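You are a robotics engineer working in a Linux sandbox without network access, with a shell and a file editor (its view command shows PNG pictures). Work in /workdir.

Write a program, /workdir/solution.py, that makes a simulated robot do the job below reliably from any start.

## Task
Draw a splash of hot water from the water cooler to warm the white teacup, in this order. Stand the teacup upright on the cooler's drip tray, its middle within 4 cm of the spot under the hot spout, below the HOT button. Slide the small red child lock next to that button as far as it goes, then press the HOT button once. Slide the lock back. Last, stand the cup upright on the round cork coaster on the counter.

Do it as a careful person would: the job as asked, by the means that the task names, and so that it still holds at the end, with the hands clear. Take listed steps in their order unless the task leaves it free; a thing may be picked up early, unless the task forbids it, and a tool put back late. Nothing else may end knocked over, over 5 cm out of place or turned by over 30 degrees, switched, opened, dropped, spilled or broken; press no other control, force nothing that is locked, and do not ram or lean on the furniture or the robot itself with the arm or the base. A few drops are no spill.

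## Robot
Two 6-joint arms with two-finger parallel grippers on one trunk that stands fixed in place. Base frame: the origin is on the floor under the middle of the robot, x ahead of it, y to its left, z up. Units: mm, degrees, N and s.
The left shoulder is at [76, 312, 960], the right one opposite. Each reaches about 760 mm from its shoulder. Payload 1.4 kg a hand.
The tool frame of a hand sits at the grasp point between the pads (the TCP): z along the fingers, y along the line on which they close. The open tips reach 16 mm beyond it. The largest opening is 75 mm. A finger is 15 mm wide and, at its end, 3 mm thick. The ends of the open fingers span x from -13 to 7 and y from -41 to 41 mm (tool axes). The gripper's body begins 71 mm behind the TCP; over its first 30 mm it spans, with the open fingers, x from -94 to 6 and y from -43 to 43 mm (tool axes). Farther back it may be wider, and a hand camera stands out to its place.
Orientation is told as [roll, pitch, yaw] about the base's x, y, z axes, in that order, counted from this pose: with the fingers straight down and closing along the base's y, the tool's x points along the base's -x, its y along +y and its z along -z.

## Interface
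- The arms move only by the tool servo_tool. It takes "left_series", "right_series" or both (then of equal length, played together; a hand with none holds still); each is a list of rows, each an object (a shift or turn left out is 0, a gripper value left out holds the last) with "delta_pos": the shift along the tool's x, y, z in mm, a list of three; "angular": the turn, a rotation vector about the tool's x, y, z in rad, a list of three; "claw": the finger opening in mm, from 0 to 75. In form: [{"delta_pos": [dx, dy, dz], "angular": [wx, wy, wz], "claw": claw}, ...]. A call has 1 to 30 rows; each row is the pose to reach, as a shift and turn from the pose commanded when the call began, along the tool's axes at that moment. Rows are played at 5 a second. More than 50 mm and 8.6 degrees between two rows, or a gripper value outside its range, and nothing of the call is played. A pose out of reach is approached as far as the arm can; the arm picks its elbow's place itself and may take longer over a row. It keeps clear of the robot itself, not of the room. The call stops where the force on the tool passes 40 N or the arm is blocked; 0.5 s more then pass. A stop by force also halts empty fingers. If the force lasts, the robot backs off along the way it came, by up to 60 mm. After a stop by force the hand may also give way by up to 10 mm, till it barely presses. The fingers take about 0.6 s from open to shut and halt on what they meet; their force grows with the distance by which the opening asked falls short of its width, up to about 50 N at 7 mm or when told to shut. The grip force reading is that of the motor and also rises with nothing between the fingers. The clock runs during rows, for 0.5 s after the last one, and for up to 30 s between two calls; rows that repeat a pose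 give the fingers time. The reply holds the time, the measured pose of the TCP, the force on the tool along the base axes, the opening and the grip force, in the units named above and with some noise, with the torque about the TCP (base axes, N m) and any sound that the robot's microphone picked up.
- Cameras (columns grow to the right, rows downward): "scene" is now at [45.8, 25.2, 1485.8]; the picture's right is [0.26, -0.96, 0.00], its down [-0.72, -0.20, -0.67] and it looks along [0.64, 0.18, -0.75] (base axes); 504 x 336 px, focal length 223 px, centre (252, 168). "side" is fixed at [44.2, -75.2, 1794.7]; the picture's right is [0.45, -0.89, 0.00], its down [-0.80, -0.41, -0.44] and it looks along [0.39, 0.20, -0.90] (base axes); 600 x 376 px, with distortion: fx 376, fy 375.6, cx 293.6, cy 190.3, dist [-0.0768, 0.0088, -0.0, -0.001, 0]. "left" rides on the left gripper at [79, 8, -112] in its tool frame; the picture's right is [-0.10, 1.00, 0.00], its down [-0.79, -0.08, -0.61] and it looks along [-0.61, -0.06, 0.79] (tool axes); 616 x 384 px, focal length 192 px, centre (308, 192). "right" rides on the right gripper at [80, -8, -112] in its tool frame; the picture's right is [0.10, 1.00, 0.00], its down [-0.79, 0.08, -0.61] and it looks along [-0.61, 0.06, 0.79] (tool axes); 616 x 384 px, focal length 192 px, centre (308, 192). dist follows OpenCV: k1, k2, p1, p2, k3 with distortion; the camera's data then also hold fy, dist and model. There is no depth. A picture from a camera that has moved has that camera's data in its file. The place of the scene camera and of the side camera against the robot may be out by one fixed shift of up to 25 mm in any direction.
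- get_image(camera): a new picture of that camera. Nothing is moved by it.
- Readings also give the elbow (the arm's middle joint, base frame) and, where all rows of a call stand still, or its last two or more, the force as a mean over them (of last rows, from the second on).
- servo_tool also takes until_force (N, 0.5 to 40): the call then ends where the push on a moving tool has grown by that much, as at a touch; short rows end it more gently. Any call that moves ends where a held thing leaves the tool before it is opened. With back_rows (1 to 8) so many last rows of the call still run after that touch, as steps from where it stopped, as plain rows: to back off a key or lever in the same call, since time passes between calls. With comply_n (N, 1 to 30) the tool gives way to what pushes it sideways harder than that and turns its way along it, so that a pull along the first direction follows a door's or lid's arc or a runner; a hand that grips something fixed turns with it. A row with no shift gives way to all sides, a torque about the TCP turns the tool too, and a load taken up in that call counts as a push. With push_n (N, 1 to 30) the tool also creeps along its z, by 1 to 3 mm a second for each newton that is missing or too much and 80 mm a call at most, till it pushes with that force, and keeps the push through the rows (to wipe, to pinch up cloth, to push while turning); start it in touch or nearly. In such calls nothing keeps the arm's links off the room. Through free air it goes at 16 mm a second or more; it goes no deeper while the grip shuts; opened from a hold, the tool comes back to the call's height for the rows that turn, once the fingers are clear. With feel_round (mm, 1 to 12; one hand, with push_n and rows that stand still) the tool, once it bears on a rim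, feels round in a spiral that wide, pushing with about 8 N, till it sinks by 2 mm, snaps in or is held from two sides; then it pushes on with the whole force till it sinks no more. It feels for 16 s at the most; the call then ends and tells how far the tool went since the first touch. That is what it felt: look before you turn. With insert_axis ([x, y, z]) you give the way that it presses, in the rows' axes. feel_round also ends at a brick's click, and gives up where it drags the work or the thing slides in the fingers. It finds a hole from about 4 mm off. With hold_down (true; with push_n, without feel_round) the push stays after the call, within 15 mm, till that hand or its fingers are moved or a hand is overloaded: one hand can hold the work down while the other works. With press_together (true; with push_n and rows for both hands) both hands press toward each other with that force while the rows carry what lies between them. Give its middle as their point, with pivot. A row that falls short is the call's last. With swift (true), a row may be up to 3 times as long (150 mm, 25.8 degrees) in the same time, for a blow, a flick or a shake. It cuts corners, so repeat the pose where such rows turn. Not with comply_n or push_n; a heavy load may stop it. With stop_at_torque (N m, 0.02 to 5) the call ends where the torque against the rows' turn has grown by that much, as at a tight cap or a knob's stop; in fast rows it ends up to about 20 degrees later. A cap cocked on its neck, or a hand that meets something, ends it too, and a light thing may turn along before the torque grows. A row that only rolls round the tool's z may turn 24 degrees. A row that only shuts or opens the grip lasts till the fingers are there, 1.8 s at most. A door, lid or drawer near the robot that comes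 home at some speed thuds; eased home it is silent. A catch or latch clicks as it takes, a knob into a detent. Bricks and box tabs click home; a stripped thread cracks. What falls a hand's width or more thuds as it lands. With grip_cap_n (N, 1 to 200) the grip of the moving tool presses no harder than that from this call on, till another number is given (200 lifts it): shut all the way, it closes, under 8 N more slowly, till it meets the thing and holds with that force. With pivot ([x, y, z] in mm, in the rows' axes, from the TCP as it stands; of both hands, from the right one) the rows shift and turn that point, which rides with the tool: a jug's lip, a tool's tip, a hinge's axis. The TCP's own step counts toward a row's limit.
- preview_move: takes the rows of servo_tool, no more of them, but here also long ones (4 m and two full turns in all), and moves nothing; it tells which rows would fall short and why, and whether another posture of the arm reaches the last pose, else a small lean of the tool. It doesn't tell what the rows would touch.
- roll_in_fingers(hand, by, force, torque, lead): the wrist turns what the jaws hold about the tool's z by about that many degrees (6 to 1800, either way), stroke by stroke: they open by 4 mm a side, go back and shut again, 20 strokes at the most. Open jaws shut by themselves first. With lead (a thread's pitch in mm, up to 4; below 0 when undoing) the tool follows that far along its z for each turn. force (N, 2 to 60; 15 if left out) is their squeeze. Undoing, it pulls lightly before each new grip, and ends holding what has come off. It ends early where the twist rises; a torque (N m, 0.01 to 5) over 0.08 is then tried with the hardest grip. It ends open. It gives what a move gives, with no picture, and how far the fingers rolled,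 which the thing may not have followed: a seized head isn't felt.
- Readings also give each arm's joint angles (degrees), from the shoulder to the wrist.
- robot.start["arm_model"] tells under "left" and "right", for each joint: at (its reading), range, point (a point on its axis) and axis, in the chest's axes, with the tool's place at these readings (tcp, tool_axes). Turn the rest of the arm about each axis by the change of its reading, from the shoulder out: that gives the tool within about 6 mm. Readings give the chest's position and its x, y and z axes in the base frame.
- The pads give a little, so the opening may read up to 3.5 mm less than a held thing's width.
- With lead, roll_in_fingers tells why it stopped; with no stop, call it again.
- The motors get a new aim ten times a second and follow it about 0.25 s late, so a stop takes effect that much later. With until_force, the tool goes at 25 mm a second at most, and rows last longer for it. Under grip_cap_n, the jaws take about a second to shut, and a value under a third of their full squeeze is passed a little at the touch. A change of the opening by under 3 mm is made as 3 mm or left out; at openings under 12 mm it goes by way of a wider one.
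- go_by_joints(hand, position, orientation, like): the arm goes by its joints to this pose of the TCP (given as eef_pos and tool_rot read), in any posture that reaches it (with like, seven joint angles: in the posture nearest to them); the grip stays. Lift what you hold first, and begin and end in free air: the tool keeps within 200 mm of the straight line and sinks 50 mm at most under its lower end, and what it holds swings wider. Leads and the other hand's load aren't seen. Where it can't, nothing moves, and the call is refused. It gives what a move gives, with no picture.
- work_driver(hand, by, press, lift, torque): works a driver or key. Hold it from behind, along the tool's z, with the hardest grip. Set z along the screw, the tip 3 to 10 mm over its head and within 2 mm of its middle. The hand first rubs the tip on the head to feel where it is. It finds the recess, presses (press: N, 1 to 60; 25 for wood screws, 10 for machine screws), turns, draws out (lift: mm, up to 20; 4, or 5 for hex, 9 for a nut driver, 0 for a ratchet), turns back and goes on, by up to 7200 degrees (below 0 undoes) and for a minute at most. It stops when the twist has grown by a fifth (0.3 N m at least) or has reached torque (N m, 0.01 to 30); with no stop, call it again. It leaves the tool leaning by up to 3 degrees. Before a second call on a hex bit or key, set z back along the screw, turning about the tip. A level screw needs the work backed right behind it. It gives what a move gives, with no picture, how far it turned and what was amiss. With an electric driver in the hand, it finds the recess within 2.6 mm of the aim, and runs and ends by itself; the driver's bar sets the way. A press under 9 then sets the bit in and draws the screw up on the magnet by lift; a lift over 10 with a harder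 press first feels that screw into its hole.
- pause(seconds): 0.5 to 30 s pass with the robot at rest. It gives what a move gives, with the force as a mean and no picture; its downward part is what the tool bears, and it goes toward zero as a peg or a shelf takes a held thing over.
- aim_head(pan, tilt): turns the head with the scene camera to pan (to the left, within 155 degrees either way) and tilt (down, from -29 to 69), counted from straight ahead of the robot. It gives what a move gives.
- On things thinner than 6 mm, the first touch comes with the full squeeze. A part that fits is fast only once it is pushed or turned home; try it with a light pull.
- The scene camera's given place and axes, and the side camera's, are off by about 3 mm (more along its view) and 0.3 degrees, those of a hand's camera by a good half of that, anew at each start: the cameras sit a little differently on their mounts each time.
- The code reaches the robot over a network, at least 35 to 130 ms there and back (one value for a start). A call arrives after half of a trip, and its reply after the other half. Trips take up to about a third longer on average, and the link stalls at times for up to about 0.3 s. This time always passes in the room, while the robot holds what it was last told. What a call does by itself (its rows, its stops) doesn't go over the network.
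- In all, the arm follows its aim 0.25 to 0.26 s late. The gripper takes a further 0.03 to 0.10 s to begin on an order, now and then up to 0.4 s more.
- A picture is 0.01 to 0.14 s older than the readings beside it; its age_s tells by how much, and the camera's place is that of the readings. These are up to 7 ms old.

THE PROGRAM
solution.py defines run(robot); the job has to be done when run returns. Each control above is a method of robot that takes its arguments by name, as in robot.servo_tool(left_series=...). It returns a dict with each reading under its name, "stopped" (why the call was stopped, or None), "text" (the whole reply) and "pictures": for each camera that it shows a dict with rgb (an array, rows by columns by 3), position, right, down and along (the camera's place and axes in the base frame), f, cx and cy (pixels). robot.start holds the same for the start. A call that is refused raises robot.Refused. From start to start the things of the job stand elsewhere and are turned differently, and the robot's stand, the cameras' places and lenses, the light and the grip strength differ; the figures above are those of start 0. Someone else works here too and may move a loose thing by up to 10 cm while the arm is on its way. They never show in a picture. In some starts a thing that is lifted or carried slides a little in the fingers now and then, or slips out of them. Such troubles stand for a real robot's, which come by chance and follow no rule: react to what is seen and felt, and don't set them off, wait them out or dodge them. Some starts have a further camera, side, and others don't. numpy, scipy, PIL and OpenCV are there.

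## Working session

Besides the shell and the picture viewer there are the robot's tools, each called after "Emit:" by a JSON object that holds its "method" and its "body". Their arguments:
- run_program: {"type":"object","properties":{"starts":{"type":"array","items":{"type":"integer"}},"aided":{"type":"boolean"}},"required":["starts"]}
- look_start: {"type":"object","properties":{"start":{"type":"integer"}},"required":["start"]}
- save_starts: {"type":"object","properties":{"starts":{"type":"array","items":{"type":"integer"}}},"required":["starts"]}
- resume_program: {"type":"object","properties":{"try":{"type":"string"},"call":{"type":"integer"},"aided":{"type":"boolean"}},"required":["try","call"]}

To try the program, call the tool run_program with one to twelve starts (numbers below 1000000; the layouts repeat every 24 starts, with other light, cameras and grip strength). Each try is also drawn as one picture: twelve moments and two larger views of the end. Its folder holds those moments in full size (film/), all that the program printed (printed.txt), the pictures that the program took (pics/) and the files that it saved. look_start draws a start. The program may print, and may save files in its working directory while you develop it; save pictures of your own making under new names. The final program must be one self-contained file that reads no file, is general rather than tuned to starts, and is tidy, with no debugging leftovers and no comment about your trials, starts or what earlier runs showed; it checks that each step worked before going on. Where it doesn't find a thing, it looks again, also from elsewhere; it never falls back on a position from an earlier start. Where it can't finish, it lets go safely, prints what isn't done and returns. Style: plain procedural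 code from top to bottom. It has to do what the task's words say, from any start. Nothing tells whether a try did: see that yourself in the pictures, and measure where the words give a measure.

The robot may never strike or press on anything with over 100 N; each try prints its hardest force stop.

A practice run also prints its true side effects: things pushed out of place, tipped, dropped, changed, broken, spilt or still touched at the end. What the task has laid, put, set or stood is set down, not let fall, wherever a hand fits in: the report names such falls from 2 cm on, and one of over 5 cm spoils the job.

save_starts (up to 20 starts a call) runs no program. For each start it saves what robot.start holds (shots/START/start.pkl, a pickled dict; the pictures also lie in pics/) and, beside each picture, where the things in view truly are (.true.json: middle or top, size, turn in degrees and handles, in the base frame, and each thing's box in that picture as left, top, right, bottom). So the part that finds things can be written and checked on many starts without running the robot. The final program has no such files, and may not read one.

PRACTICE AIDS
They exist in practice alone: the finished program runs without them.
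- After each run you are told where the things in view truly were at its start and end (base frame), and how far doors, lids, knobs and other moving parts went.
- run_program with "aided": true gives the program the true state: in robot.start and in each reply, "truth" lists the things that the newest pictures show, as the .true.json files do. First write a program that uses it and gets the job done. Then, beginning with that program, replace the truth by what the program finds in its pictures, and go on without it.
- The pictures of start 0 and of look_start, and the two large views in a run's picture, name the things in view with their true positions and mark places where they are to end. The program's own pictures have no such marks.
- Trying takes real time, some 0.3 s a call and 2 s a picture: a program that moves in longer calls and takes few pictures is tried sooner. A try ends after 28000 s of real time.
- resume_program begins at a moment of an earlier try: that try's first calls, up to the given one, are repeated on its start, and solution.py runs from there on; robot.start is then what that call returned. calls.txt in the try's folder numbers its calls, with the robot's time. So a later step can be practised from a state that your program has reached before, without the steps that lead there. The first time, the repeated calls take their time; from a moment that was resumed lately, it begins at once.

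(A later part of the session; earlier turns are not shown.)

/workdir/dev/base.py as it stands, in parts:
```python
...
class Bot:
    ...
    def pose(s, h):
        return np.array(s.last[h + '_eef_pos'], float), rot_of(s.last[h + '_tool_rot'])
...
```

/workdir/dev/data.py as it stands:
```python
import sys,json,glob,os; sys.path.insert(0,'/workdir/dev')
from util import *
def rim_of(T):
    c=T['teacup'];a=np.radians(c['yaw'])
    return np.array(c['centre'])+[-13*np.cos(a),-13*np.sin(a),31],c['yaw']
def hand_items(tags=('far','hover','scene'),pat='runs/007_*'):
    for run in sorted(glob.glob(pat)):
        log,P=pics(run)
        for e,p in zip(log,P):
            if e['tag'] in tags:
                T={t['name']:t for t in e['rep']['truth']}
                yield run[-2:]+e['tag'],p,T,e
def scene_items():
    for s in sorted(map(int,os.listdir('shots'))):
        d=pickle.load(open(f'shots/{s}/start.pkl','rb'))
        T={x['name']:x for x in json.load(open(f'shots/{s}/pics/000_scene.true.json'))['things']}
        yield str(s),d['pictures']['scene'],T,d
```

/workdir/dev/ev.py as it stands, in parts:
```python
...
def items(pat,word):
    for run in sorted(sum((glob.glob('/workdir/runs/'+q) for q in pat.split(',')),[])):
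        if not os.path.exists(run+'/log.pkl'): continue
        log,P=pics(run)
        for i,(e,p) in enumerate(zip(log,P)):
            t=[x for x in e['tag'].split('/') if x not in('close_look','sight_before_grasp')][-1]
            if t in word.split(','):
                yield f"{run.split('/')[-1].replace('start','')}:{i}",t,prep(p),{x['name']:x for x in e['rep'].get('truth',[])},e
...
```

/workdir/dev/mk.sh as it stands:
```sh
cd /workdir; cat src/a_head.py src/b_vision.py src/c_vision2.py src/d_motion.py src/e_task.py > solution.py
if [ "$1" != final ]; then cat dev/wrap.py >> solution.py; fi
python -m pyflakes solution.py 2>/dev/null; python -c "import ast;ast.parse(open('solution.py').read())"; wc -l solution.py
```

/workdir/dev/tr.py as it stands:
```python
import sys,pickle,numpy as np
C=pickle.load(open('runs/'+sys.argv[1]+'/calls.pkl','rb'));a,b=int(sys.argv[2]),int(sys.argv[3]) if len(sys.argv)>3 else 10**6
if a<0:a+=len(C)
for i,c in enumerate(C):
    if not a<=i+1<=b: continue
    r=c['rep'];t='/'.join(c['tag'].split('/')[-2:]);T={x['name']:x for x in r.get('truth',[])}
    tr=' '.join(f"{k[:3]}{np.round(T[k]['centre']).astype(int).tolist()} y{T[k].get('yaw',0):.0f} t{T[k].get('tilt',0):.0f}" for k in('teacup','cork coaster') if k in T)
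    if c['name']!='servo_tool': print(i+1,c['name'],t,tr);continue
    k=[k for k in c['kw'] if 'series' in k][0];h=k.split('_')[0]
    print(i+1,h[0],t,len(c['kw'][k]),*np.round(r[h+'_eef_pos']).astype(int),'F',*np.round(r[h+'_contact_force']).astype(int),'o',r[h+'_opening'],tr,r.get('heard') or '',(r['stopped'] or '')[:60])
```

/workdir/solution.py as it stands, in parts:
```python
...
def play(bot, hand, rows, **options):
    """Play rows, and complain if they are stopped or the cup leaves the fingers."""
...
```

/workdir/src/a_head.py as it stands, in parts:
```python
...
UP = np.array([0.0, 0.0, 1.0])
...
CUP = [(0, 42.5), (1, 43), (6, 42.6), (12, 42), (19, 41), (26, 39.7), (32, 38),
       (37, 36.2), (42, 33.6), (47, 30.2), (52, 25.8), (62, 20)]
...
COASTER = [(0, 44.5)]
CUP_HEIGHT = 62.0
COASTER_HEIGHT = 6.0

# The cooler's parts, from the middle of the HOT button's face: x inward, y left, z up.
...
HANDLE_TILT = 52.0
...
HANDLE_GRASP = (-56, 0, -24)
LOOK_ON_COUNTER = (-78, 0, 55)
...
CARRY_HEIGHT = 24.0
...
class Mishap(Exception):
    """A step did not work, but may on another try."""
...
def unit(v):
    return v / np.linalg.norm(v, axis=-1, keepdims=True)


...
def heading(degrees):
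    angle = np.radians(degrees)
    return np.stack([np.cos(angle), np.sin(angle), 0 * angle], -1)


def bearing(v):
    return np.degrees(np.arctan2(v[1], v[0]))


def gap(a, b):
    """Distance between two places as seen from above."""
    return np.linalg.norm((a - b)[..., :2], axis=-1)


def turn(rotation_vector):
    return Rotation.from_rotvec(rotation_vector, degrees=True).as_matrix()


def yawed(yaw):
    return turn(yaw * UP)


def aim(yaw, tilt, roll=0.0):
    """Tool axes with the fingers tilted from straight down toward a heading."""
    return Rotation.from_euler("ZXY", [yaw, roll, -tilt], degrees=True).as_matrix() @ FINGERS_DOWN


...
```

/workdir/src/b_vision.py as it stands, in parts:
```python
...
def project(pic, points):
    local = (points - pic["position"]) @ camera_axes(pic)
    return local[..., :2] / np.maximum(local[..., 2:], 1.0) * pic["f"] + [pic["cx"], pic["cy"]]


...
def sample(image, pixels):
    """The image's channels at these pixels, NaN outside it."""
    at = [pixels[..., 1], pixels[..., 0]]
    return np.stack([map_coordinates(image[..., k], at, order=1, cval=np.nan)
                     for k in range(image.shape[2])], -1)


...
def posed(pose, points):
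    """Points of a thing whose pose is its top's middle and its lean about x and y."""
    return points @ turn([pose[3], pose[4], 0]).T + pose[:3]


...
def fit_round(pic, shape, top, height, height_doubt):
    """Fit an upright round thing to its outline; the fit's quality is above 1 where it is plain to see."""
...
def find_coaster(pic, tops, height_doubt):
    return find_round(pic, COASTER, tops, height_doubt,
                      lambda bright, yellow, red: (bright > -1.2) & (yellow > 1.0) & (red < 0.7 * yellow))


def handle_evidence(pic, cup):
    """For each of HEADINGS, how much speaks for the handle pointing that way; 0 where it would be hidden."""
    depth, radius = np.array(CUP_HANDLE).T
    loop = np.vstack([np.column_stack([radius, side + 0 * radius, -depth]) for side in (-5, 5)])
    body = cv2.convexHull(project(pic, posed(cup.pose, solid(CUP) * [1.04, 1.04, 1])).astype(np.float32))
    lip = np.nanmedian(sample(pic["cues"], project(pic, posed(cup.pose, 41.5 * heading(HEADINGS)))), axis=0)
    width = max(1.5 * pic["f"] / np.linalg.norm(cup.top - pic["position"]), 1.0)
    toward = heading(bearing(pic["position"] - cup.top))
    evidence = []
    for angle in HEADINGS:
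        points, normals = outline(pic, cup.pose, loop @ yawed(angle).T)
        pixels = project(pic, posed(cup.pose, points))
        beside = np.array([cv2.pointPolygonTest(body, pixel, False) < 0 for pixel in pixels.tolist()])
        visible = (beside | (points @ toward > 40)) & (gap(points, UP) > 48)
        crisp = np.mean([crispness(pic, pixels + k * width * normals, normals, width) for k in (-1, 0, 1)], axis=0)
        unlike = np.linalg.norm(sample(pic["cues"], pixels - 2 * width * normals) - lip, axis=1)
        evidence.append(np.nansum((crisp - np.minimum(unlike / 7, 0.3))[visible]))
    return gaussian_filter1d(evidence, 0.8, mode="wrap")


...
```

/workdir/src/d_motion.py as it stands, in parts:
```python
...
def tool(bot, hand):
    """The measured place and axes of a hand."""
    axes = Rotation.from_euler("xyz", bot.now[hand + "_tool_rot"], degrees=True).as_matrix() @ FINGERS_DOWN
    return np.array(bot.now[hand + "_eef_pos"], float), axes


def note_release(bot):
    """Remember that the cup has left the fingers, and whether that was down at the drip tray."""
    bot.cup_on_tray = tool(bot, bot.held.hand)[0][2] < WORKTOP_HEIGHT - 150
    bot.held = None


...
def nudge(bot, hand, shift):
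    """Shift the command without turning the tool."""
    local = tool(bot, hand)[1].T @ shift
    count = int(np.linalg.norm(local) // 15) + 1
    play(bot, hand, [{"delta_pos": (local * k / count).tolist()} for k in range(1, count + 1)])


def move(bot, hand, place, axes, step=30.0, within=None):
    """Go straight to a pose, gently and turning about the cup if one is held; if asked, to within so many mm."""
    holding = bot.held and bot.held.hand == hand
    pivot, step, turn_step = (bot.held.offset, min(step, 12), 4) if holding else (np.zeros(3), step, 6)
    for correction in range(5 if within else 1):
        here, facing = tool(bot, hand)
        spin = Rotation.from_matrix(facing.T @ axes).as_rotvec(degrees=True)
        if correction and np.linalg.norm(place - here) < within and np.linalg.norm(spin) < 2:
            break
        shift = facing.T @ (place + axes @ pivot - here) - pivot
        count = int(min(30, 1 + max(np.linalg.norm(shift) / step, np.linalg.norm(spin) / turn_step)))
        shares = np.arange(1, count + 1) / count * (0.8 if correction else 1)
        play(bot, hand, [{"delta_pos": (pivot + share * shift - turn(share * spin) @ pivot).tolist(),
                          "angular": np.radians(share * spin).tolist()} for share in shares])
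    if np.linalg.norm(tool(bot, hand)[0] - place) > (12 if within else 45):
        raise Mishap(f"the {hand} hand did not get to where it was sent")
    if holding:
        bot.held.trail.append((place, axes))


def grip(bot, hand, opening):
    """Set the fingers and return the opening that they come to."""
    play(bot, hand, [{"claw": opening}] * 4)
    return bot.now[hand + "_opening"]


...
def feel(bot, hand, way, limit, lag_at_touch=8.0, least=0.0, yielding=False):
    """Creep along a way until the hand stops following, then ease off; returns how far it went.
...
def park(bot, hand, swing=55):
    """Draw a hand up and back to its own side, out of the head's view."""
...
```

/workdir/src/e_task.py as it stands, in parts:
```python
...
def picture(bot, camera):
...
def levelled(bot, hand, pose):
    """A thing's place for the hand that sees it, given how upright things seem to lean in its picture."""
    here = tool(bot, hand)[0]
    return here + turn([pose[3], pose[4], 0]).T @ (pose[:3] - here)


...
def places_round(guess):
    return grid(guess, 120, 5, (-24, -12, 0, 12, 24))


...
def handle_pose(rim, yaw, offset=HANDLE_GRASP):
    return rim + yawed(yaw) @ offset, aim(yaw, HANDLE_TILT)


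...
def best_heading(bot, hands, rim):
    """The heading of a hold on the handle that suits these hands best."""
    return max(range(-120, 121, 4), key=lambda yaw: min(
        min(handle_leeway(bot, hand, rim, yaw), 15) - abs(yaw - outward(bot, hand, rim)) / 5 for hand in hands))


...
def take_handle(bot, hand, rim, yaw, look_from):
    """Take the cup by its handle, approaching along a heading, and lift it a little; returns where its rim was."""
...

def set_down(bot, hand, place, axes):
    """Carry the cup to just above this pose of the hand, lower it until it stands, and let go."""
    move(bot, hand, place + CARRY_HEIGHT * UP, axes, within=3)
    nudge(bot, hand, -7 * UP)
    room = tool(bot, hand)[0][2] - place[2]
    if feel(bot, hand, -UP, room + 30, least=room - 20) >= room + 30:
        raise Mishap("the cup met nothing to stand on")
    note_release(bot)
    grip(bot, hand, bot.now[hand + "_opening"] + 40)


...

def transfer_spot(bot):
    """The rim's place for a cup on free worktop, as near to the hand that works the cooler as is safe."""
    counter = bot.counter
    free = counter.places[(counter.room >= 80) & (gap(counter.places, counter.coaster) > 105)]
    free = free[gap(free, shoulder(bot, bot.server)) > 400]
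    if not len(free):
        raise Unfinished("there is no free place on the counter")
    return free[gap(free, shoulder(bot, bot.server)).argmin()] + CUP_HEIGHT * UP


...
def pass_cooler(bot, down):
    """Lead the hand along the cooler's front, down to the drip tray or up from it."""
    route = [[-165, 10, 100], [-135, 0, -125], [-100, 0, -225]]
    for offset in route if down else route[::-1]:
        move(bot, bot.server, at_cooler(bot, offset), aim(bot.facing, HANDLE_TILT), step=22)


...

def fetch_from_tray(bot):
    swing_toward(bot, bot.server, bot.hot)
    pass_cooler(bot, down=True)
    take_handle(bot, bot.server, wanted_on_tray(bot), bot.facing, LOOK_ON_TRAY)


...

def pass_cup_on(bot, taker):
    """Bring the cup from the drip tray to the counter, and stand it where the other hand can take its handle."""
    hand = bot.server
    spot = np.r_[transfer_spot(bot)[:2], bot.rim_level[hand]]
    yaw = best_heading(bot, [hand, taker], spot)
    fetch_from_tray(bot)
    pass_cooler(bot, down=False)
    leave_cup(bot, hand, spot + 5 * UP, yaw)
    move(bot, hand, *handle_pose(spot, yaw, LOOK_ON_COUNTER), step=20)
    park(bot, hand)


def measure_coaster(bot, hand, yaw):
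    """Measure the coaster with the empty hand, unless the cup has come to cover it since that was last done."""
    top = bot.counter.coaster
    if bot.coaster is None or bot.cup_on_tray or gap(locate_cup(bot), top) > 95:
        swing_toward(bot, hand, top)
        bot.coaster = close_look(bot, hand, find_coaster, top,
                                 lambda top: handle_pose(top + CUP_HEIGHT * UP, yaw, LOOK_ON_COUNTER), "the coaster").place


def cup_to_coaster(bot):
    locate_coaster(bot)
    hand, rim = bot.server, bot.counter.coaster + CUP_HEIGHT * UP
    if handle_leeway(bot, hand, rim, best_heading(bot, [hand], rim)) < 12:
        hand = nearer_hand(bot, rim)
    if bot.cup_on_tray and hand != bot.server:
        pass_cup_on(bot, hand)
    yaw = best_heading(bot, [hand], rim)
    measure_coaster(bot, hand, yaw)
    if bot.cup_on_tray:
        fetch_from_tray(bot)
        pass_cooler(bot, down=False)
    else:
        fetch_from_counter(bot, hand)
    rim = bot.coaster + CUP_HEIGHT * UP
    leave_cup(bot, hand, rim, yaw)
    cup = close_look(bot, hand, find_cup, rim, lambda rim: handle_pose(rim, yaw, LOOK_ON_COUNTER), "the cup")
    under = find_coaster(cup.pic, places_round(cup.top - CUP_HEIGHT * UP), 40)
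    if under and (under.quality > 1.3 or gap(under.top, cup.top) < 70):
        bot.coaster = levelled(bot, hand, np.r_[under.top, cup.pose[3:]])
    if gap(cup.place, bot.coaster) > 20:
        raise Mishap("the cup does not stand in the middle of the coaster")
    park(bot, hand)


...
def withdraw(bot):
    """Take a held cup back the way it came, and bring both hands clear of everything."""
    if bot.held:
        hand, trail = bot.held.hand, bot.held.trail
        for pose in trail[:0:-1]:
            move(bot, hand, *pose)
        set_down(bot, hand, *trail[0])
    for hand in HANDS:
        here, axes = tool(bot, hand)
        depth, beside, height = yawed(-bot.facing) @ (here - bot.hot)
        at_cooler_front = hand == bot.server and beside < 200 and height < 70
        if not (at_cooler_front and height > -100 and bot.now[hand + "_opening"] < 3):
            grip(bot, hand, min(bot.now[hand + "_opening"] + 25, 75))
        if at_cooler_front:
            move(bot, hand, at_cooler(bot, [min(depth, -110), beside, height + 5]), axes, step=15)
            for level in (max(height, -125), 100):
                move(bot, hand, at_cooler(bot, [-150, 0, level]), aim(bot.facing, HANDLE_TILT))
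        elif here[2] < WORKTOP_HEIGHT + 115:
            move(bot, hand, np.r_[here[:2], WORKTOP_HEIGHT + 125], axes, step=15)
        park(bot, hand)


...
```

```bash
cd /workdir && python - <<'EOF'
def sub(path, old, new):
    s=open(path).read()
    assert s.count(old)==1,(path,old,s.count(old))
    open(path,'w').write(s.replace(old,new))
a,b,d,e='src/a_head.py','src/b_vision.py','src/d_motion.py','src/e_task.py'
sub(a,'''CUP_HEIGHT = 62.0
''','''CUP_HEIGHT = 62.0
CUP_TOE = np.array([20.0, 0, -CUP_HEIGHT])
''')
sub(b,'''def handle_evidence(pic, cup):''','''def stands_on_cork(pic, cup):
    """Whether the ground in front of the cup's foot and to both sides of it is yellower than that farther out."""
    ways = heading(bearing(pic["position"] - cup.top) + np.linspace(-75, 75, 45))
    near, far = (sample(pic["cues"], project(pic, posed(cup.pose, radius * ways - CUP_HEIGHT * UP)))[:, 1]
                 for radius in (27, 75))
    return np.median(near.reshape(3, -1), axis=1).min() > np.nanmedian(far) + 1.0


def swing_in_grip(pic, here, axes):
    """Degrees by which the cup has swung down about the hold on its handle, for a hand in this pose."""
    quality, swing = 0.55, 0.0
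    for angle in range(0, 61, 10):
        frame = aim(0, HANDLE_TILT + angle) @ axes.T
        turned = {key: frame @ pic[key] for key in ("right", "down", "along")}
        fit = fit_round(dict(pic, position=frame @ (pic["position"] - here) + HANDLE_GRASP, **turned),
                        CUP, np.zeros(3), 0, 10)
        if fit.quality > quality:
            seen, usual = (foot - HANDLE_GRASP for foot in (posed(fit.pose, -CUP_HEIGHT * UP), -CUP_HEIGHT * UP))
            quality, swing = fit.quality, angle + bearing(usual[::2]) - bearing(seen[::2])
    return swing


def handle_evidence(pic, cup):''')
sub(d,'''(bot.held.offset, min(step, 12), 4)''','''(bot.held.offset, min(step, 20), 5)''')
s=open(e).read()
i,j=s.index('def set_down'),s.index('def transfer_spot')
s=s[:i]+'''def set_down(bot, hand, place, axes, allowance=0.0):
    """Carry the cup to just above this pose of the hand, lower it until it stands, and let go."""
    move(bot, hand, place + allowance + CARRY_HEIGHT * UP, axes, within=3)
    way = -unit(allowance + CARRY_HEIGHT * UP)
    nudge(bot, hand, 7 * way)
    room = (place - tool(bot, hand)[0]) @ way
    if feel(bot, hand, way, room + 30, least=room - 20) >= room + 30:
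        raise Mishap("the cup met nothing to stand on")
    note_release(bot)
    grip(bot, hand, bot.now[hand + "_opening"] + 40)


def swing_allowance(bot, hand, yaw):
    """How far forward and up the hand must be to make up for the cup having swung down in the fingers."""
    swing = swing_in_grip(picture(bot, hand), *tool(bot, hand))
    toe = CUP_TOE - HANDLE_GRASP
    return yawed(yaw) @ (toe - turn([0, swing if swing > 8 else 0, 0]) @ toe)


def leave_cup(bot, hand, rim, yaw):
    """Bring the cup by its handle to a place, watching how it hangs, set it down and draw the fingers off it."""
    place, axes = handle_pose(rim, yaw)
    away = (tool(bot, hand)[0] - place) * [1, 1, 0]
    for short in (away * 85 / max(gap(away, UP), 85), 0):
        move(bot, hand, place + short + CARRY_HEIGHT * UP + swing_allowance(bot, hand, yaw), axes)
    set_down(bot, hand, place, axes, swing_allowance(bot, hand, yaw))
    move(bot, hand, *handle_pose(rim, yaw, (-88, 0, 0)), step=12)
    grip(bot, hand, 75)


'''+s[j:]
i,j=s.index('def pass_cup_on'),s.index('def measure_coaster')
s=s[:i]+'''def put_aside(bot, hand, taker):
    """Stand the held cup on free worktop where the taker can get at its handle."""
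    spot = np.r_[transfer_spot(bot)[:2], bot.rim_level[hand] + 5]
    yaw = best_heading(bot, [hand, taker], spot)
    leave_cup(bot, hand, spot, yaw)
    move(bot, hand, *handle_pose(spot, yaw, LOOK_ON_COUNTER), step=20)
    park(bot, hand)


'''+s[j:]
open(e,'w').write(s)
sub(e,'''        pass_cup_on(bot, hand)
''','''        fetch_from_tray(bot)
        pass_cooler(bot, down=False)
        put_aside(bot, bot.server, hand)
''')
sub(e,'''    under = find_coaster(cup.pic, places_round(cup.top - CUP_HEIGHT * UP), 40)
    if under and (under.quality > 1.3 or gap(under.top, cup.top) < 70):
        bot.coaster = levelled(bot, hand, np.r_[under.top, cup.pose[3:]])
    if gap''','''    if not stands_on_cork(cup.pic, cup):
        take_handle(bot, hand, cup.place, yaw, LOOK_ON_COUNTER)
        put_aside(bot, hand, hand)
        raise Mishap("the coaster was not under the cup")
    if gap''')
sub(e,'''aim(bot.facing, HANDLE_TILT), step=22)''','''aim(bot.facing, HANDLE_TILT))''')
EOF
cat > dev/q.py <<'EOF'
import sys; sys.path.insert(0,'/workdir/dev')
from ev import *
for name,t,p,T,e in items(sys.argv[1],'cup_to_coaster,inspect_cup,take_handle'):
    if e.get('found',{}).get('what')=='the cup' and e['found']['pose'][2]>900:
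        cup=SimpleNamespace(pose=e['found']['pose'],top=e['found']['pose'][:3])
        ways = heading(bearing(p["position"] - cup.top) + np.linspace(-75, 75, 45))
        near, far = (sample(p["cues"], project(p, posed(cup.pose, radius * ways - CUP_HEIGHT * UP)))[:, 1] for radius in (27, 75))
        m=np.median(near.reshape(3, -1), axis=1)-np.nanmedian(far)
        if t=='cup_to_coaster' or t=='take_handle' and m.min()>0.3: print(name,t,m,stands_on_cork(p,cup))
EOF
python dev/q.py '015*,016*,017*'
```

```text
015_80:7 take_handle [1.2 1.4 1. ] True
015_80:21 cup_to_coaster [4.  3.6 3.3] True
015_81:23 cup_to_coaster [3.7 3.6 3.2] True
015_82:7 take_handle [1.6 1.5 1.3] True
015_82:18 take_handle [1.7 0.7 1.2] False
015_82:20 cup_to_coaster [4.5 4.5 4.4] True
015_83:8 take_handle [1.2 1.4 1.3] True
015_83:19 take_handle [0.8 0.4 0.6] False
015_83:21 cup_to_coaster [3.5 3.6 3.4] True
015_84:6 take_handle [1.4 1.2 1.7] True
015_84:19 cup_to_coaster [2.7 2.8 2.7] True
015_85:6 take_handle [1.4 0.6 0.9] False
015_85:17 take_handle [0.5 0.5 0.4] False
015_85:20 cup_to_coaster [5.  4.8 4.1] True
016_86:10 take_handle [1.5 0.9 1.2] False
016_86:21 take_handle [1.6 1.  1.3] False
016_86:24 cup_to_coaster [4.  4.1 3.8] True
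016_87:20 cup_to_coaster [3.7 3.7 3.3] True
016_87:25 take_handle [4.2 4.1 3.6] True
016_87:27 cup_to_coaster [4.3 4.4 3.8] True
016_88:6 take_handle [1.6 0.9 1. ] False
016_88:19 cup_to_coaster [3.7 3.7 3.4] True
016_89:20 cup_to_coaster [3.5 3.7 3.6] True
016_90:19 cup_to_coaster [4.3 4.1 4. ] True
016_91:7 take_handle [0.4 0.6 0.5] False
016_91:20 cup_to_coaster [3.7 3.5 3.5] True
016_92:8 take_handle [2.2 0.9 1.7] False
016_92:18 cup_to_coaster [4.4 4.3 4.2] True
016_93:19 cup_to_coaster [4.1 3.8 3.7] True
016_94:6 take_handle [0.8 0.5 0.7] False
016_94:19 cup_to_coaster [3.8 3.5 2.8] True
017_100:19 cup_to_coaster [4.2 3.9 3.3] True
017_101:20 cup_to_coaster [3.4 3.3 3. ] True
017_102:22 cup_to_coaster [4.9 4.6 4.2] True
017_103:6 take_handle [1.  0.8 0.4] False
017_103:19 cup_to_coaster [4.4 4.4 3.8] True
017_116:8 take_handle [1.4 1.7 1.3] True
017_95:19 cup_to_coaster [4.8 4.5 4.5] True
017_96:7 take_handle [1.2 0.8 0.7] False
017_96:20 cup_to_coaster [3.7 3.6 3.2] True
017_97:7 take_handle [0.7 1.1 0.8] False
017_97:22 cup_to_coaster [ 1.1  0.2 -0.1] False
017_98:6 take_handle [0.4 0.4 0.9] False
017_98:19 cup_to_coaster [4.2 4.2 4.1] True
017_99:24 cup_to_coaster [4.8 4.9 4.7] True
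```

```bash
cd /workdir && sed -i 's/np.nanmedian(far) + 1.0/np.nanmedian(far) + 2.0/' src/b_vision.py && cat > dev/h2.py <<'EOF'

_take = take_handle
def take_handle(bot, hand, rim, yaw, look_from):
    rim = _take(bot, hand, rim, yaw, look_from)
    play(bot, hand, [{"claw": 0}] * 3, grip_cap_n=9)
    play(bot, hand, [{"claw": 0}] * 2, grip_cap_n=200)
    return rim
_swing = swing_in_grip
def swing_in_grip(*a):
    s = _swing(*a); print(round(s), end=' '); return s
EOF
sh dev/mk.sh; cat dev/h2.py >> solution.py
```

```text
1071 solution.py
```

Emit:
{"method": "run_program", "body": {"starts": [121,122,140], "aided": true}}

```text
start 121: the program ran to its end; ended at 324 s after 287 calls; force stops 0; side effects: none; picture: runs/020_start121/film.png
truly, at the start (base frame, mm): teacup middle [379.0, 300.0, 941.0], turned 178.0 degrees; tray under the hot spout top [585.0, -180.0, 600.0], turned -90.0 degrees; water cooler child lock middle [512.0, -115.0, 900.0], slid to -0.0 (shut 0.0, open 22.0); water cooler hot button middle [516.0, -180.0, 900.0], slid to -0.0 (shut 0.0, open 3.0); cork coaster middle [469.0, 456.0, 913.0], turned 37.0 degrees; water cooler cold button middle [516.0, -300.0, 900.0], slid to -0.0 (shut 0.0, open 3.0); dishwasher start button middle [316.0, 731.0, 815.0], slid to -0.0 (shut 0.0, open 3.0); water bill envelope middle [510.0, 666.0, 911.0], turned 20.0 degrees; end cabinet drawer middle [518.0, 429.0, 776.0], slid to 0.0 (shut 0.0, open 420.0); power bill envelope middle [540.0, 686.0, 914.0], turned -10.0 degrees; dishwasher cancel button middle [316.0, 801.0, 815.0], slid to -0.0 (shut 0.0, open 3.0); empty five-gallon jug middle [690.0, -250.0, 1242.0], turned 0.0 degrees
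truly, at the end (base frame, mm): teacup middle [461.0, 458.0, 947.0], turned -159.0 degrees; tray under the hot spout top [585.0, -180.0, 600.0], turned -90.0 degrees; water cooler child lock middle [512.0, -115.0, 900.0], slid to -0.0 (shut 0.0, open 22.0); water cooler hot button middle [516.0, -180.0, 900.0], slid to -0.0 (shut 0.0, open 3.0); cork coaster middle [469.0, 456.0, 913.0], turned 37.0 degrees; dishwasher start button middle [316.0, 731.0, 815.0], slid to -0.0 (shut 0.0, open 3.0); water bill envelope middle [510.0, 666.0, 911.0], turned 20.0 degrees; dishwasher cancel button middle [316.0, 801.0, 815.0], slid to -0.0 (shut 0.0, open 3.0); power bill envelope middle [540.0, 686.0, 914.0], turned -10.0 degrees; water cooler cold button middle [516.0, -300.0, 900.0], slid to -0.0 (shut 0.0, open 3.0); end cabinet drawer middle [518.0, 429.0, 776.0], slid to 0.0 (shut 0.0, open 420.0)
truly, parts that move: water cooler child lock slides from 0 (shut) to 22 (open) mm: -0 at the start, -0 to 22 on the way, -0 at the end; water cooler hot button slides from 0 (shut) to 3 (open) mm: -0 at the start, -0 to 3 on the way, -0 at the end; water cooler cold button slides from 0 (shut) to 3 (open) mm: -0 at the start, -0 to -0 on the way, -0 at the end; dishwasher start button slides from 0 (shut) to 3 (open) mm: -0 at the start, -0 to -0 on the way, -0 at the end; end cabinet drawer slides from 0 (shut) to 420 (open) mm: 0 at the start, 0 to 0 on the way, 0 at the end; dishwasher cancel button slides from 0 (shut) to 3 (open) mm: -0 at the start, -0 to -0 on the way, -0 at the end; water cooler door turns from 0 (shut) to 100 (open) degrees: 0 at the start, 0 to 0 on the way, 0 at the end
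16 15 16 -2 -3 -3 -1 0 0 Done: the cup stands on the coaster with its splash of hot water.

start 122: the program ran to its end; ended at 673 s after 565 calls; force stops 0; side effects: none; picture: runs/020_start122/film.png
truly, at the start (base frame, mm): teacup middle [490.0, 311.0, 941.0], turned 170.0 degrees; tray under the hot spout top [585.0, -180.0, 600.0], turned -90.0 degrees; water cooler child lock middle [512.0, -115.0, 900.0], slid to -0.0 (shut 0.0, open 22.0); water cooler hot button middle [516.0, -180.0, 900.0], slid to -0.0 (shut 0.0, open 3.0); cork coaster middle [366.0, 494.0, 913.0], turned 137.0 degrees; water cooler cold button middle [516.0, -300.0, 900.0], slid to -0.0 (shut 0.0, open 3.0); water bill envelope middle [510.0, 655.0, 911.0], turned 20.0 degrees; dishwasher start button middle [316.0, 731.0, 815.0], slid to -0.0 (shut 0.0, open 3.0); end cabinet drawer middle [518.0, 429.0, 776.0], slid to 0.0 (shut 0.0, open 420.0); power bill envelope middle [540.0, 675.0, 914.0], turned -10.0 degrees; dishwasher cancel button middle [316.0, 801.0, 815.0], slid to -0.0 (shut 0.0, open 3.0); empty five-gallon jug middle [690.0, -250.0, 1242.0], turned 0.0 degrees
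truly, at the end (base frame, mm): teacup middle [341.0, 260.0, 941.0], turned 170.0 degrees; tray under the hot spout top [585.0, -180.0, 600.0], turned -90.0 degrees; water cooler child lock middle [512.0, -115.0, 900.0], slid to -0.0 (shut 0.0, open 22.0); water cooler hot button middle [516.0, -180.0, 900.0], slid to -0.0 (shut 0.0, open 3.0); cork coaster middle [366.0, 494.0, 913.0], turned 137.0 degrees; water bill envelope middle [510.0, 655.0, 911.0], turned 20.0 degrees; power bill envelope middle [540.0, 675.0, 914.0], turned -10.0 degrees; water cooler cold button middle [516.0, -300.0, 900.0], slid to -0.0 (shut 0.0, open 3.0); end cabinet drawer middle [518.0, 429.0, 776.0], slid to 0.0 (shut 0.0, open 420.0)
truly, parts that move: water cooler child lock slides from 0 (shut) to 22 (open) mm: -0 at the start, -0 to 22 on the way, -0 at the end; water cooler hot button slides from 0 (shut) to 3 (open) mm: -0 at the start, -0 to 3 on the way, -0 at the end; water cooler cold button slides from 0 (shut) to 3 (open) mm: -0 at the start, -0 to -0 on the way, -0 at the end; dishwasher start button slides from 0 (shut) to 3 (open) mm: -0 at the start, -0 to -0 on the way, -0 at the end; end cabinet drawer slides from 0 (shut) to 420 (open) mm: 0 at the start, 0 to 0 on the way, 0 at the end; dishwasher cancel button slides from 0 (shut) to 3 (open) mm: -0 at the start, -0 to -0 on the way, -0 at the end; water cooler door turns from 0 (shut) to 100 (open) degrees: 0 at the start, 0 to 0 on the way, 0 at the end
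20 20 20 Trouble: the right arm was stopped (stopped in row 1 (right hand): the arm was blocked (forearm on something outside); the commanded pose is now the measured one).
-1 -1 -1 15 14 14 Trouble: the left hand did not get to where it was sent.
Trouble: the left hand did not get to where it was sent.
Trouble: the left hand did not get to where it was sent.
Trouble: the left hand did not get to where it was sent.
Trouble: the left hand did not get to where it was sent.
Trouble: the left hand did not get to where it was sent.
Not done: stand the cup on the coaster

start 140: the program ran to its end; ended at 256 s after 231 calls; force stops 0; side effects: none; picture: runs/020_start140/film.png
truly, at the start (base frame, mm): teacup middle [434.0, -289.0, 941.0], turned 111.0 degrees; tray under the hot spout top [286.0, -753.0, 600.0], turned -135.0 degrees; water cooler child lock middle [281.0, -656.0, 900.0], slid to -0.0 (shut 0.0, open 22.0); water cooler hot button middle [238.0, -704.0, 900.0], slid to -0.0 (shut 0.0, open 3.0); cork coaster middle [600.0, -142.0, 913.0], turned 140.0 degrees; water cooler cold button middle [153.0, -789.0, 900.0], slid to -0.0 (shut 0.0, open 3.0); dishwasher start button middle [740.0, 81.0, 815.0], slid to -0.0 (shut 0.0, open 3.0); dishwasher cancel button middle [790.0, 131.0, 815.0], slid to -0.0 (shut 0.0, open 3.0)
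truly, at the end (base frame, mm): teacup middle [598.0, -145.0, 947.0], turned -163.0 degrees; tray under the hot spout top [286.0, -753.0, 600.0], turned -135.0 degrees; water cooler child lock middle [281.0, -656.0, 900.0], slid to 0.4 (shut 0.0, open 22.0); water cooler hot button middle [238.0, -704.0, 900.0], slid to -0.0 (shut 0.0, open 3.0); cork coaster middle [600.0, -142.0, 913.0], turned 140.0 degrees; water cooler cold button middle [153.0, -789.0, 900.0], slid to -0.0 (shut 0.0, open 3.0); empty five-gallon jug middle [311.0, -877.0, 1242.0], turned -45.0 degrees
truly, parts that move: water cooler child lock slides from 0 (shut) to 22 (open) mm: -0 at the start, -0 to 22 on the way, 0.4 at the end; water cooler hot button slides from 0 (shut) to 3 (open) mm: -0 at the start, -0 to 3 on the way, -0 at the end; water cooler cold button slides from 0 (shut) to 3 (open) mm: -0 at the start, -0 to -0 on the way, -0 at the end; dishwasher start button slides from 0 (shut) to 3 (open) mm: -0 at the start, -0 to -0 on the way, -0 at the end; dishwasher cancel button slides from 0 (shut) to 3 (open) mm: -0 at the start, -0 to -0 on the way, -0 at the end; end cabinet drawer slides from 0 (shut) to 420 (open) mm: 0 at the start, 0 to 0 on the way, 0 at the end; water cooler door turns from 0 (shut) to 100 (open) degrees: 0 at the start, 0 to 0 on the way, 0 at the end
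5 5 5 -2 0 -1 Done: the cup stands on the coaster with its splash of hot water.
```

```bash
cd /workdir && python dev/tr.py 020_start122 1 > /tmp/t122.txt; grep -n "blocked" /tmp/t122.txt | cut -c1-60; n=$(grep -n "blocked" /tmp/t122.txt | head -1 | cut -d: -f1); sed -n "$((n-32)),$((n+6))p" /tmp/t122.txt | sed 's/cor\[.*t0//' | cut -c1-130; echo ...; n=$(grep -n "withdraw" /tmp/t122.txt | awk -F: '$1>300{print $1; exit}'); sed -n "$((n-22)),$((n+1))p" /tmp/t122.txt | sed 's/cor\[.*t0//' | cut -c1-130
```

```text
82:82 r set_down/move 1 545 -169 695 F -2 0 1 o 10.7 tea[587
50 l close_look/move 9 358 262 1064 F -2 0 -3 o 44.4 tea[347, 267, 941] y-129 t0   
51 get_image inspect_cup/close_look tea[347, 267, 941] y-129 t0 
52 l park/move 4 359 261 1052 F 5 0 4 o 44.4 tea[347, 267, 941] y-129 t0   
53 l park/move 6 321 417 1050 F -4 -2 -6 o 44.4 tea[347, 267, 941] y-129 t0   
54 l park/move 6 217 521 1051 F 1 1 2 o 44.4 tea[347, 267, 941] y-129 t0   
55 r swing_toward/move 10 346 -283 1056 F -1 -1 -2 o 0.0 tea[347, 267, 941] y-129 t0   
56 r swing_toward/move 10 192 -41 1061 F -1 -4 -4 o 0.0 tea[347, 267, 941] y-129 t0   
57 r take_handle/grip 4 191 -40 1062 F -2 -3 -2 o 74.5 tea[347, 267, 941] y-129 t0   
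58 r close_look/move 10 306 209 1039 F -3 -9 -4 o 74.5 tea[347, 267, 941] y-129 t0   
59 get_image sight_before_grasp/close_look tea[347, 267, 941] y-129 t0 
60 r take_handle/grip 4 306 209 1039 F -2 -4 -1 o 54.5 tea[347, 267, 941] y-129 t0   
61 r take_handle/move 6 305 231 970 F 1 1 2 o 54.5 tea[347, 267, 941] y-129 t0   
62 r take_handle/move 1 306 229 966 F -2 -5 1 o 54.5 tea[347, 267, 941] y-129 t0   
63 r take_handle/move 2 312 238 957 F -5 -10 -2 o 54.5 tea[347, 267, 941] y-129 t0   
64 r take_handle/move 1 313 239 961 F -3 -6 -2 o 54.5 tea[347, 267, 941] y-129 t0   
65 r close_on_cup/grip 4 314 239 961 F -3 -6 0 o 13.9 tea[346, 270, 942] y-125 t2   
66 r take_handle/move 3 312 234 970 F -4 -8 -3 o 13.9 tea[343, 264, 948] y-125 t4   
67 r take_handle/move 3 312 238 973 F 2 4 0 o 13.9 tea[343, 269, 951] y-125 t2   
68 r take_handle/move 2 314 238 977 F 3 4 -2 o 13.9 tea[345, 270, 954] y-125 t2   
69 r take_handle/move 2 314 240 979 F 2 2 -3 o 13.9 tea[346, 271, 956] y-125 t2   
70 r take_handle/move 1 313 241 987 F 0 -1 -3 o 13.9 tea[346, 271, 966] y-125 t2   
71 r fetch_from_counter/take_handle 3 315 242 994 F 1 3 -1 o 11.0 tea[346, 267, 952] y-128 t22   
72 r fetch_from_counter/take_handle 2 315 242 993 F 2 4 -1 o 10.7 tea[346, 267, 952] y-128 t22   
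73 r pass_cooler/move 23 349 -166 995 F 0 2 -2 o 10.7 tea[390, -172, 961] y178 t22   
74 r pass_cooler/move 11 385 -175 784 F -1 0 3 o 10.7 tea[428, -182, 751] y178 t22   
75 r pass_cooler/move 6 419 -176 681 F 1 2 4 o 10.7 tea[462, -183, 647] y178 t23   
76 get_image leave_cup/swing_allowance tea[462, -183, 647] y178 t22 
77 r leave_cup/move 3 459 -180 684 F -1 0 -3 o 10.7 tea[500, -185, 650] y177 t23   
78 get_image leave_cup/swing_allowance tea[500, -185, 650] y177 t23 
79 r leave_cup/move 5 541 -175 701 F -18 -4 7 o 10.7 tea[581, -177, 667] y178 t22  click 
80 get_image leave_cup/swing_allowance tea[582, -177, 667] y178 t21 
81 r set_down/move 1 550 -171 699 F -30 -7 10 o 10.7 tea[592, -171, 667] y179 t19   
82 r set_down/move 1 545 -169 695 F -2 0 1 o 10.7 tea[587, -170, 662] y180 t20   stopped in row 1 (right hand): the arm was blocke
83 r withdraw/move 1 540 -173 690 F -16 -2 3 o 10.7 tea[581, -174, 656] y179 t22   
84 r withdraw/move 4 461 -188 679 F 2 1 -6 o 10.7 tea[501, -196, 643] y176 t26   
85 r withdraw/move 3 426 -176 685 F 0 -1 2 o 10.7 tea[470, -184, 653] y178 t21   
86 r withdraw/move 6 376 -179 773 F 1 0 -5 o 10.7 tea[419, -188, 740] y177 t22   
87 r withdraw/move 12 346 -170 1002 F -2 -1 -6 o 10.7 tea[389, -179, 968] y177 t22   
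88 r withdraw/move 23 320 238 994 F -4 -11 -4 o 10.7 tea[353, 261, 954] y-129 t23   
...
341 l feel/nudge 1 376 294 985 F 0 -1 1 o 3.5 tea[342, 261, 955] y170 t1   
342 l feel/nudge 1 376 294 981 F 3 0 1 o 3.5 tea[342, 261, 951] y170 t1   
343 l feel/nudge 1 375 294 977 F -1 0 -2 o 3.5 tea[340, 261, 947] y170 t2   
344 l feel/nudge 1 376 293 975 F 1 1 0 o 3.5 tea[342, 260, 945] y170 t1   
345 l feel/nudge 1 376 293 973 F 1 1 0 o 3.5 tea[342, 260, 943] y170 t1   
346 l feel/nudge 1 376 293 972 F 3 1 3 o 3.5 tea[342, 260, 942] y170 t1   
347 l feel/nudge 1 376 294 972 F 4 1 5 o 3.5 tea[342, 260, 942] y170 t1   
348 l feel/nudge 1 376 294 972 F 4 2 7 o 3.5 tea[342, 260, 942] y170 t1   
349 l feel/nudge 1 376 294 972 F -1 0 2 o 3.5 tea[342, 260, 942] y170 t1   
350 l set_down/grip 4 377 293 972 F 1 -1 2 o 43.5 tea[341, 260, 941] y170 t0   
351 l turn_cup/move 5 375 292 1039 F -5 -1 -4 o 43.5 tea[341, 260, 941] y170 t0   
352 l close_look/move 6 354 264 1066 F -4 1 -4 o 43.5 tea[341, 260, 941] y170 t0   
353 get_image inspect_cup/close_look tea[341, 260, 941] y170 t0 
354 l take_handle/grip 4 355 263 1066 F -2 2 -2 o 74.5 tea[341, 260, 941] y170 t0   
355 l close_look/move 7 275 271 1038 F 0 -2 3 o 74.5 tea[341, 260, 941] y170 t0   
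356 get_image sight_before_grasp/close_look tea[341, 260, 941] y170 t0 
357 l take_handle/grip 4 276 271 1038 F 0 -2 1 o 54.5 tea[341, 260, 941] y170 t0   
358 l take_handle/move 5 274 272 996 F 1 0 2 o 54.5 tea[341, 260, 941] y170 t0   
359 l take_handle/move 3 274 272 996 F 1 -2 2 o 54.5 tea[341, 260, 941] y170 t0   
360 l take_handle/move 3 274 272 996 F 0 -2 3 o 54.5 tea[341, 260, 941] y170 t0   
361 l take_handle/move 3 274 272 996 F 0 -1 2 o 54.5 tea[341, 260, 941] y170 t0   
362 l take_handle/move 3 274 272 996 F 2 -2 2 o 54.5 tea[341, 260, 941] y170 t0   
363 l withdraw/grip 4 274 272 996 F -2 -1 1 o 74.5 tea[341, 260, 941] y170 t0   
364 l withdraw/move 3 274 270 1032 F -1 2 -4 o 74.5 tea[341, 260, 941] y170 t0   
```

```bash
cd /workdir && python - <<'EOF'
import sys; sys.path.insert(0,'/workdir/dev')
from ev import *
C=pickle.load(open('runs/020_start122/calls.pkl','rb'))
for i in (77,79,81,82):
    r=C[i-1]['rep'];print(i,r['right_joint angles'],r['right_elbow'],r['right_tool_rot'],r['right_moment'],[(t['name'][13:],{k:v for k,v in t.items() if k in('slid','value','slide','at','centre','travel')}) for t in r['truth'] if 'cooler' in t['name']])
print([t for t in C[78]['rep']['truth'] if 'cooler' in t['name']])
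for i in (355,358,362):
    r=C[i-1]['rep'];print(i,r['left_joint angles'],r['left_elbow'],r['left_tool_rot'],r['text'].split('head pan')[1][:400])
L=pickle.load(open('runs/020_start122/log.pkl','rb'))
for e in L:
    if 'found' in e and 280<e['call']<360: print(e['call'],e['tag'][-50:],e['found']['place'])
EOF
sed -n 285,330p /tmp/t122.txt | sed 's/cor\[.*t0//' | cut -c1-120 | grep -v feel
```

```text
77 [22.5, 52.6, 0.0, 133.2, -55.0, 108.2, 14.8] [272.0, -212.0, 1120.0] [-0.4, -51.6, -0.5] [0.05, -0.02, -0.07] [('child lock', {'centre': [512.0, -115.0, 900.0]}), ('hot button', {'centre': [516.0, -180.0, 900.0]}), ('cold button', {'centre': [516.0, -300.0, 900.0]}), ('door', {'centre': [530.0, -241.0, 289.0]})]
79 [18.4, 54.7, 0.0, 115.6, -41.9, 104.4, 11.7] [282.9, -226.0, 1113.0] [0.8, -53.1, -0.7] [0.14, -0.33, -0.09] [('child lock', {'centre': [512.0, -115.0, 900.0]}), ('hot button', {'centre': [519.0, -180.0, 900.0]}), ('cold button', {'centre': [516.0, -300.0, 900.0]}), ('door', {'centre': [530.0, -241.0, 289.0]})]
81 [18.4, 56.7, 0.0, 114.4, -45.5, 103.9, 11.4] [287.9, -224.1, 1105.1] [2.4, -55.6, -1.6] [0.38, -1.05, -0.03] [('child lock', {'centre': [512.0, -115.0, 900.0]}), ('hot button', {'centre': [519.0, -180.0, 900.0]}), ('cold button', {'centre': [516.0, -300.0, 900.0]}), ('door', {'centre': [530.0, -241.0, 289.0]})]
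82 [18.7, 56.8, 0.0, 115.1, -45.7, 103.7, 11.3] [288.0, -223.1, 1105.0] [2.2, -55.0, -0.8] [0.02, -0.04, 0.01] [('child lock', {'centre': [512.0, -115.0, 900.0]}), ('hot button', {'centre': [516.0, -180.0, 900.0]}), ('cold button', {'centre': [516.0, -300.0, 900.0]}), ('door', {'centre': [530.0, -241.0, 289.0]})]
[{'name': 'water cooler child lock', 'centre': [512.0, -115.0, 900.0], 'handles': [[508.0, -115.0, 900.0]], 'moves': 'slides', 'axis': [0.0, 0.0, 1.0], 'now': -0.0, 'shut_open': [0.0, 22.0]}, {'name': 'water cooler hot button', 'centre': [519.0, -180.0, 900.0], 'handles': [[516.0, -180.0, 900.0]], 'moves': 'slides', 'axis': [1.0, 0.0, 0.0], 'now': 3.0, 'shut_open': [0.0, 3.0]}, {'name': 'water cooler cold button', 'centre': [516.0, -300.0, 900.0], 'handles': [[513.0, -300.0, 900.0]], 'moves': 'slides', 'axis': [1.0, 0.0, 0.0], 'now': -0.0, 'shut_open': [0.0, 3.0]}, {'name': 'water cooler door', 'centre': [530.0, -241.0, 289.0], 'handles': [[490.0, -350.0, 450.0], [490.0, -350.0, 450.0]], 'moves': 'turns', 'axis': [0.0, 0.0, -1.0], 'pivot': [518.0, -83.0, 300.0], 'now': 0.0, 'shut_open': [0.0, 100.0]}]
355 [6.8, -49.1, 0.0, 132.2, 45.3, 88.5, -1.0] [-118.1, 321.2, 1133.1] [-0.3, -51.6, -8.3] , tilt: [5.1, 52.0]
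hardest press of base, trunk or arm so far: 42 N
stops so far: 1
358 [6.2, -52.9, 0.0, 142.9, 38.3, 87.8, -1.6] [-130.1, 321.0, 1119.1] [-0.1, -51.8, -8.8] , tilt: [5.1, 52.0]
hardest press of base, trunk or arm so far: 42 N
stops so far: 1
362 [6.2, -52.9, 0.0, 142.9, 38.3, 87.8, -1.6] [-130.1, 321.0, 1119.1] [-0.1, -51.8, -8.8] , tilt: [5.1, 52.0]
hardest press of base, trunk or arm so far: 42 N
stops so far: 1
316 cup_to_coaster/measure_coaster/close_look [358.  498.8 930.7]
326 _coaster/fetch_from_counter/inspect_cup/close_look [350.7 243.  981.9]
329 rom_counter/turn_cup/sight_before_grasp/close_look [352.5 247.2 982.3]
353 _coaster/fetch_from_counter/inspect_cup/close_look [351.2 258.1 981.8]
356 e_handle/take_handle/sight_before_grasp/close_look [343.3 261.3 984.6]
285 r fetch_from_tray/take_handle 2 528 -179 670 F -1 0 -5 o 11.0 tea[570, -184, 641] y178 t20   
286 r pass_cooler/move 6 418 -178 674 F 2 -1 -8 o 11.0 tea[463, -186, 646] y178 t20   
287 r pass_cooler/move 6 381 -178 782 F 4 1 -7 o 11.0 tea[427, -186, 755] y178 t18   
288 r pass_cooler/move 12 344 -170 999 F 1 -2 -6 o 11.0 tea[389, -179, 971] y178 t19   
289 get_image leave_cup/swing_allowance tea[389, -179, 971] y178 t19 
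290 r leave_cup/move 18 334 150 1018 F -3 -9 -6 o 11.0 tea[378, 162, 989] y-151 t19   
291 get_image leave_cup/swing_allowance tea[378, 162, 989] y-151 t19 
292 r leave_cup/move 5 313 244 1012 F -4 -11 -6 o 11.0 tea[356, 259, 980] y-149 t19   
293 get_image leave_cup/swing_allowance tea[356, 259, 980] y-149 t19 
294 r set_down/move 1 313 241 995 F 4 13 1 o 11.0 tea[356, 254, 962] y-150 t21   
295 r set_down/move 1 313 242 1000 F 3 12 2 o 11.0 tea[356, 255, 967] y-150 t20   
296 r set_down/move 1 313 241 1005 F 3 9 0 o 11.0 tea[356, 254, 972] y-150 t20   
297 r set_down/nudge 1 312 238 998 F 2 4 -2 o 11.0 tea[355, 251, 965] y-150 t20   
308 r set_down/grip 4 310 237 987 F 0 3 -1 o 51.0 tea[347, 244, 946] y-143 t10   
309 r leave_cup/move 4 280 221 998 F 2 8 1 o 51.0 tea[345, 238, 941] y-143 t0   
310 r leave_cup/grip 4 279 221 998 F 0 3 0 o 74.8 tea[345, 238, 941] y-143 t0   
311 r put_aside/move 3 283 222 1056 F -2 -10 -5 o 74.8 tea[345, 238, 941] y-143 t0   
312 r park/move 8 189 8 1050 F 2 6 4 o 74.8 tea[345, 238, 941] y-143 t0   
313 r park/move 11 351 -273 1048 F -2 1 -2 o 74.8 tea[345, 238, 941] y-143 t0   
314 r park/move 11 213 -518 1045 F 0 3 -2 o 74.8 tea[345, 238, 941] y-143 t0   
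315 l close_look/move 5 291 441 1038 F 1 2 3 o 69.3 tea[345, 238, 941] y-143 t0   
316 get_image measure_coaster/close_look tea[345, 238, 941] y-143 t0 
317 l park/move 3 291 442 1047 F -3 -4 -6 o 69.3 tea[345, 238, 941] y-143 t0   
318 l park/move 4 217 521 1048 F -1 -4 -6 o 69.3 tea[345, 238, 941] y-143 t0   
319 r park/move 1 215 -522 1050 F -1 1 0 o 74.8 tea[345, 238, 941] y-143 t0   
320 aim_head locate_cup/search_room tea[345, 238, 941] y-143 t0 
321 pause locate_cup/search_room tea[345, 238, 941] y-143 t0 
322 get_image locate_cup/search_room tea[345, 238, 941] y-143 t0 
323 l swing_toward/move 6 327 404 1060 F -1 -1 0 o 69.3 tea[345, 238, 941] y-143 t0   
324 l swing_toward/move 6 343 238 1057 F -6 1 -4 o 69.3 tea[345, 238, 941] y-143 t0   
325 l close_look/move 4 350 236 1060 F -5 1 -4 o 69.3 tea[345, 238, 941] y-143 t0   
326 get_image inspect_cup/close_look tea[345, 238, 941] y-143 t0 
327 l turn_cup/grip 4 351 236 1060 F -3 1 -2 o 42.3 tea[345, 238, 941] y-143 t0   
328 l close_look/move 5 346 279 1037 F 2 0 3 o 42.3 tea[345, 238, 941] y-143 t0   
329 get_image sight_before_grasp/close_look tea[345, 238, 941] y-143 t0 
330 l turn_cup/move 3 344 288 1006 F 3 0 3 o 42.3 tea[345, 238, 941] y-143 t0   
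```

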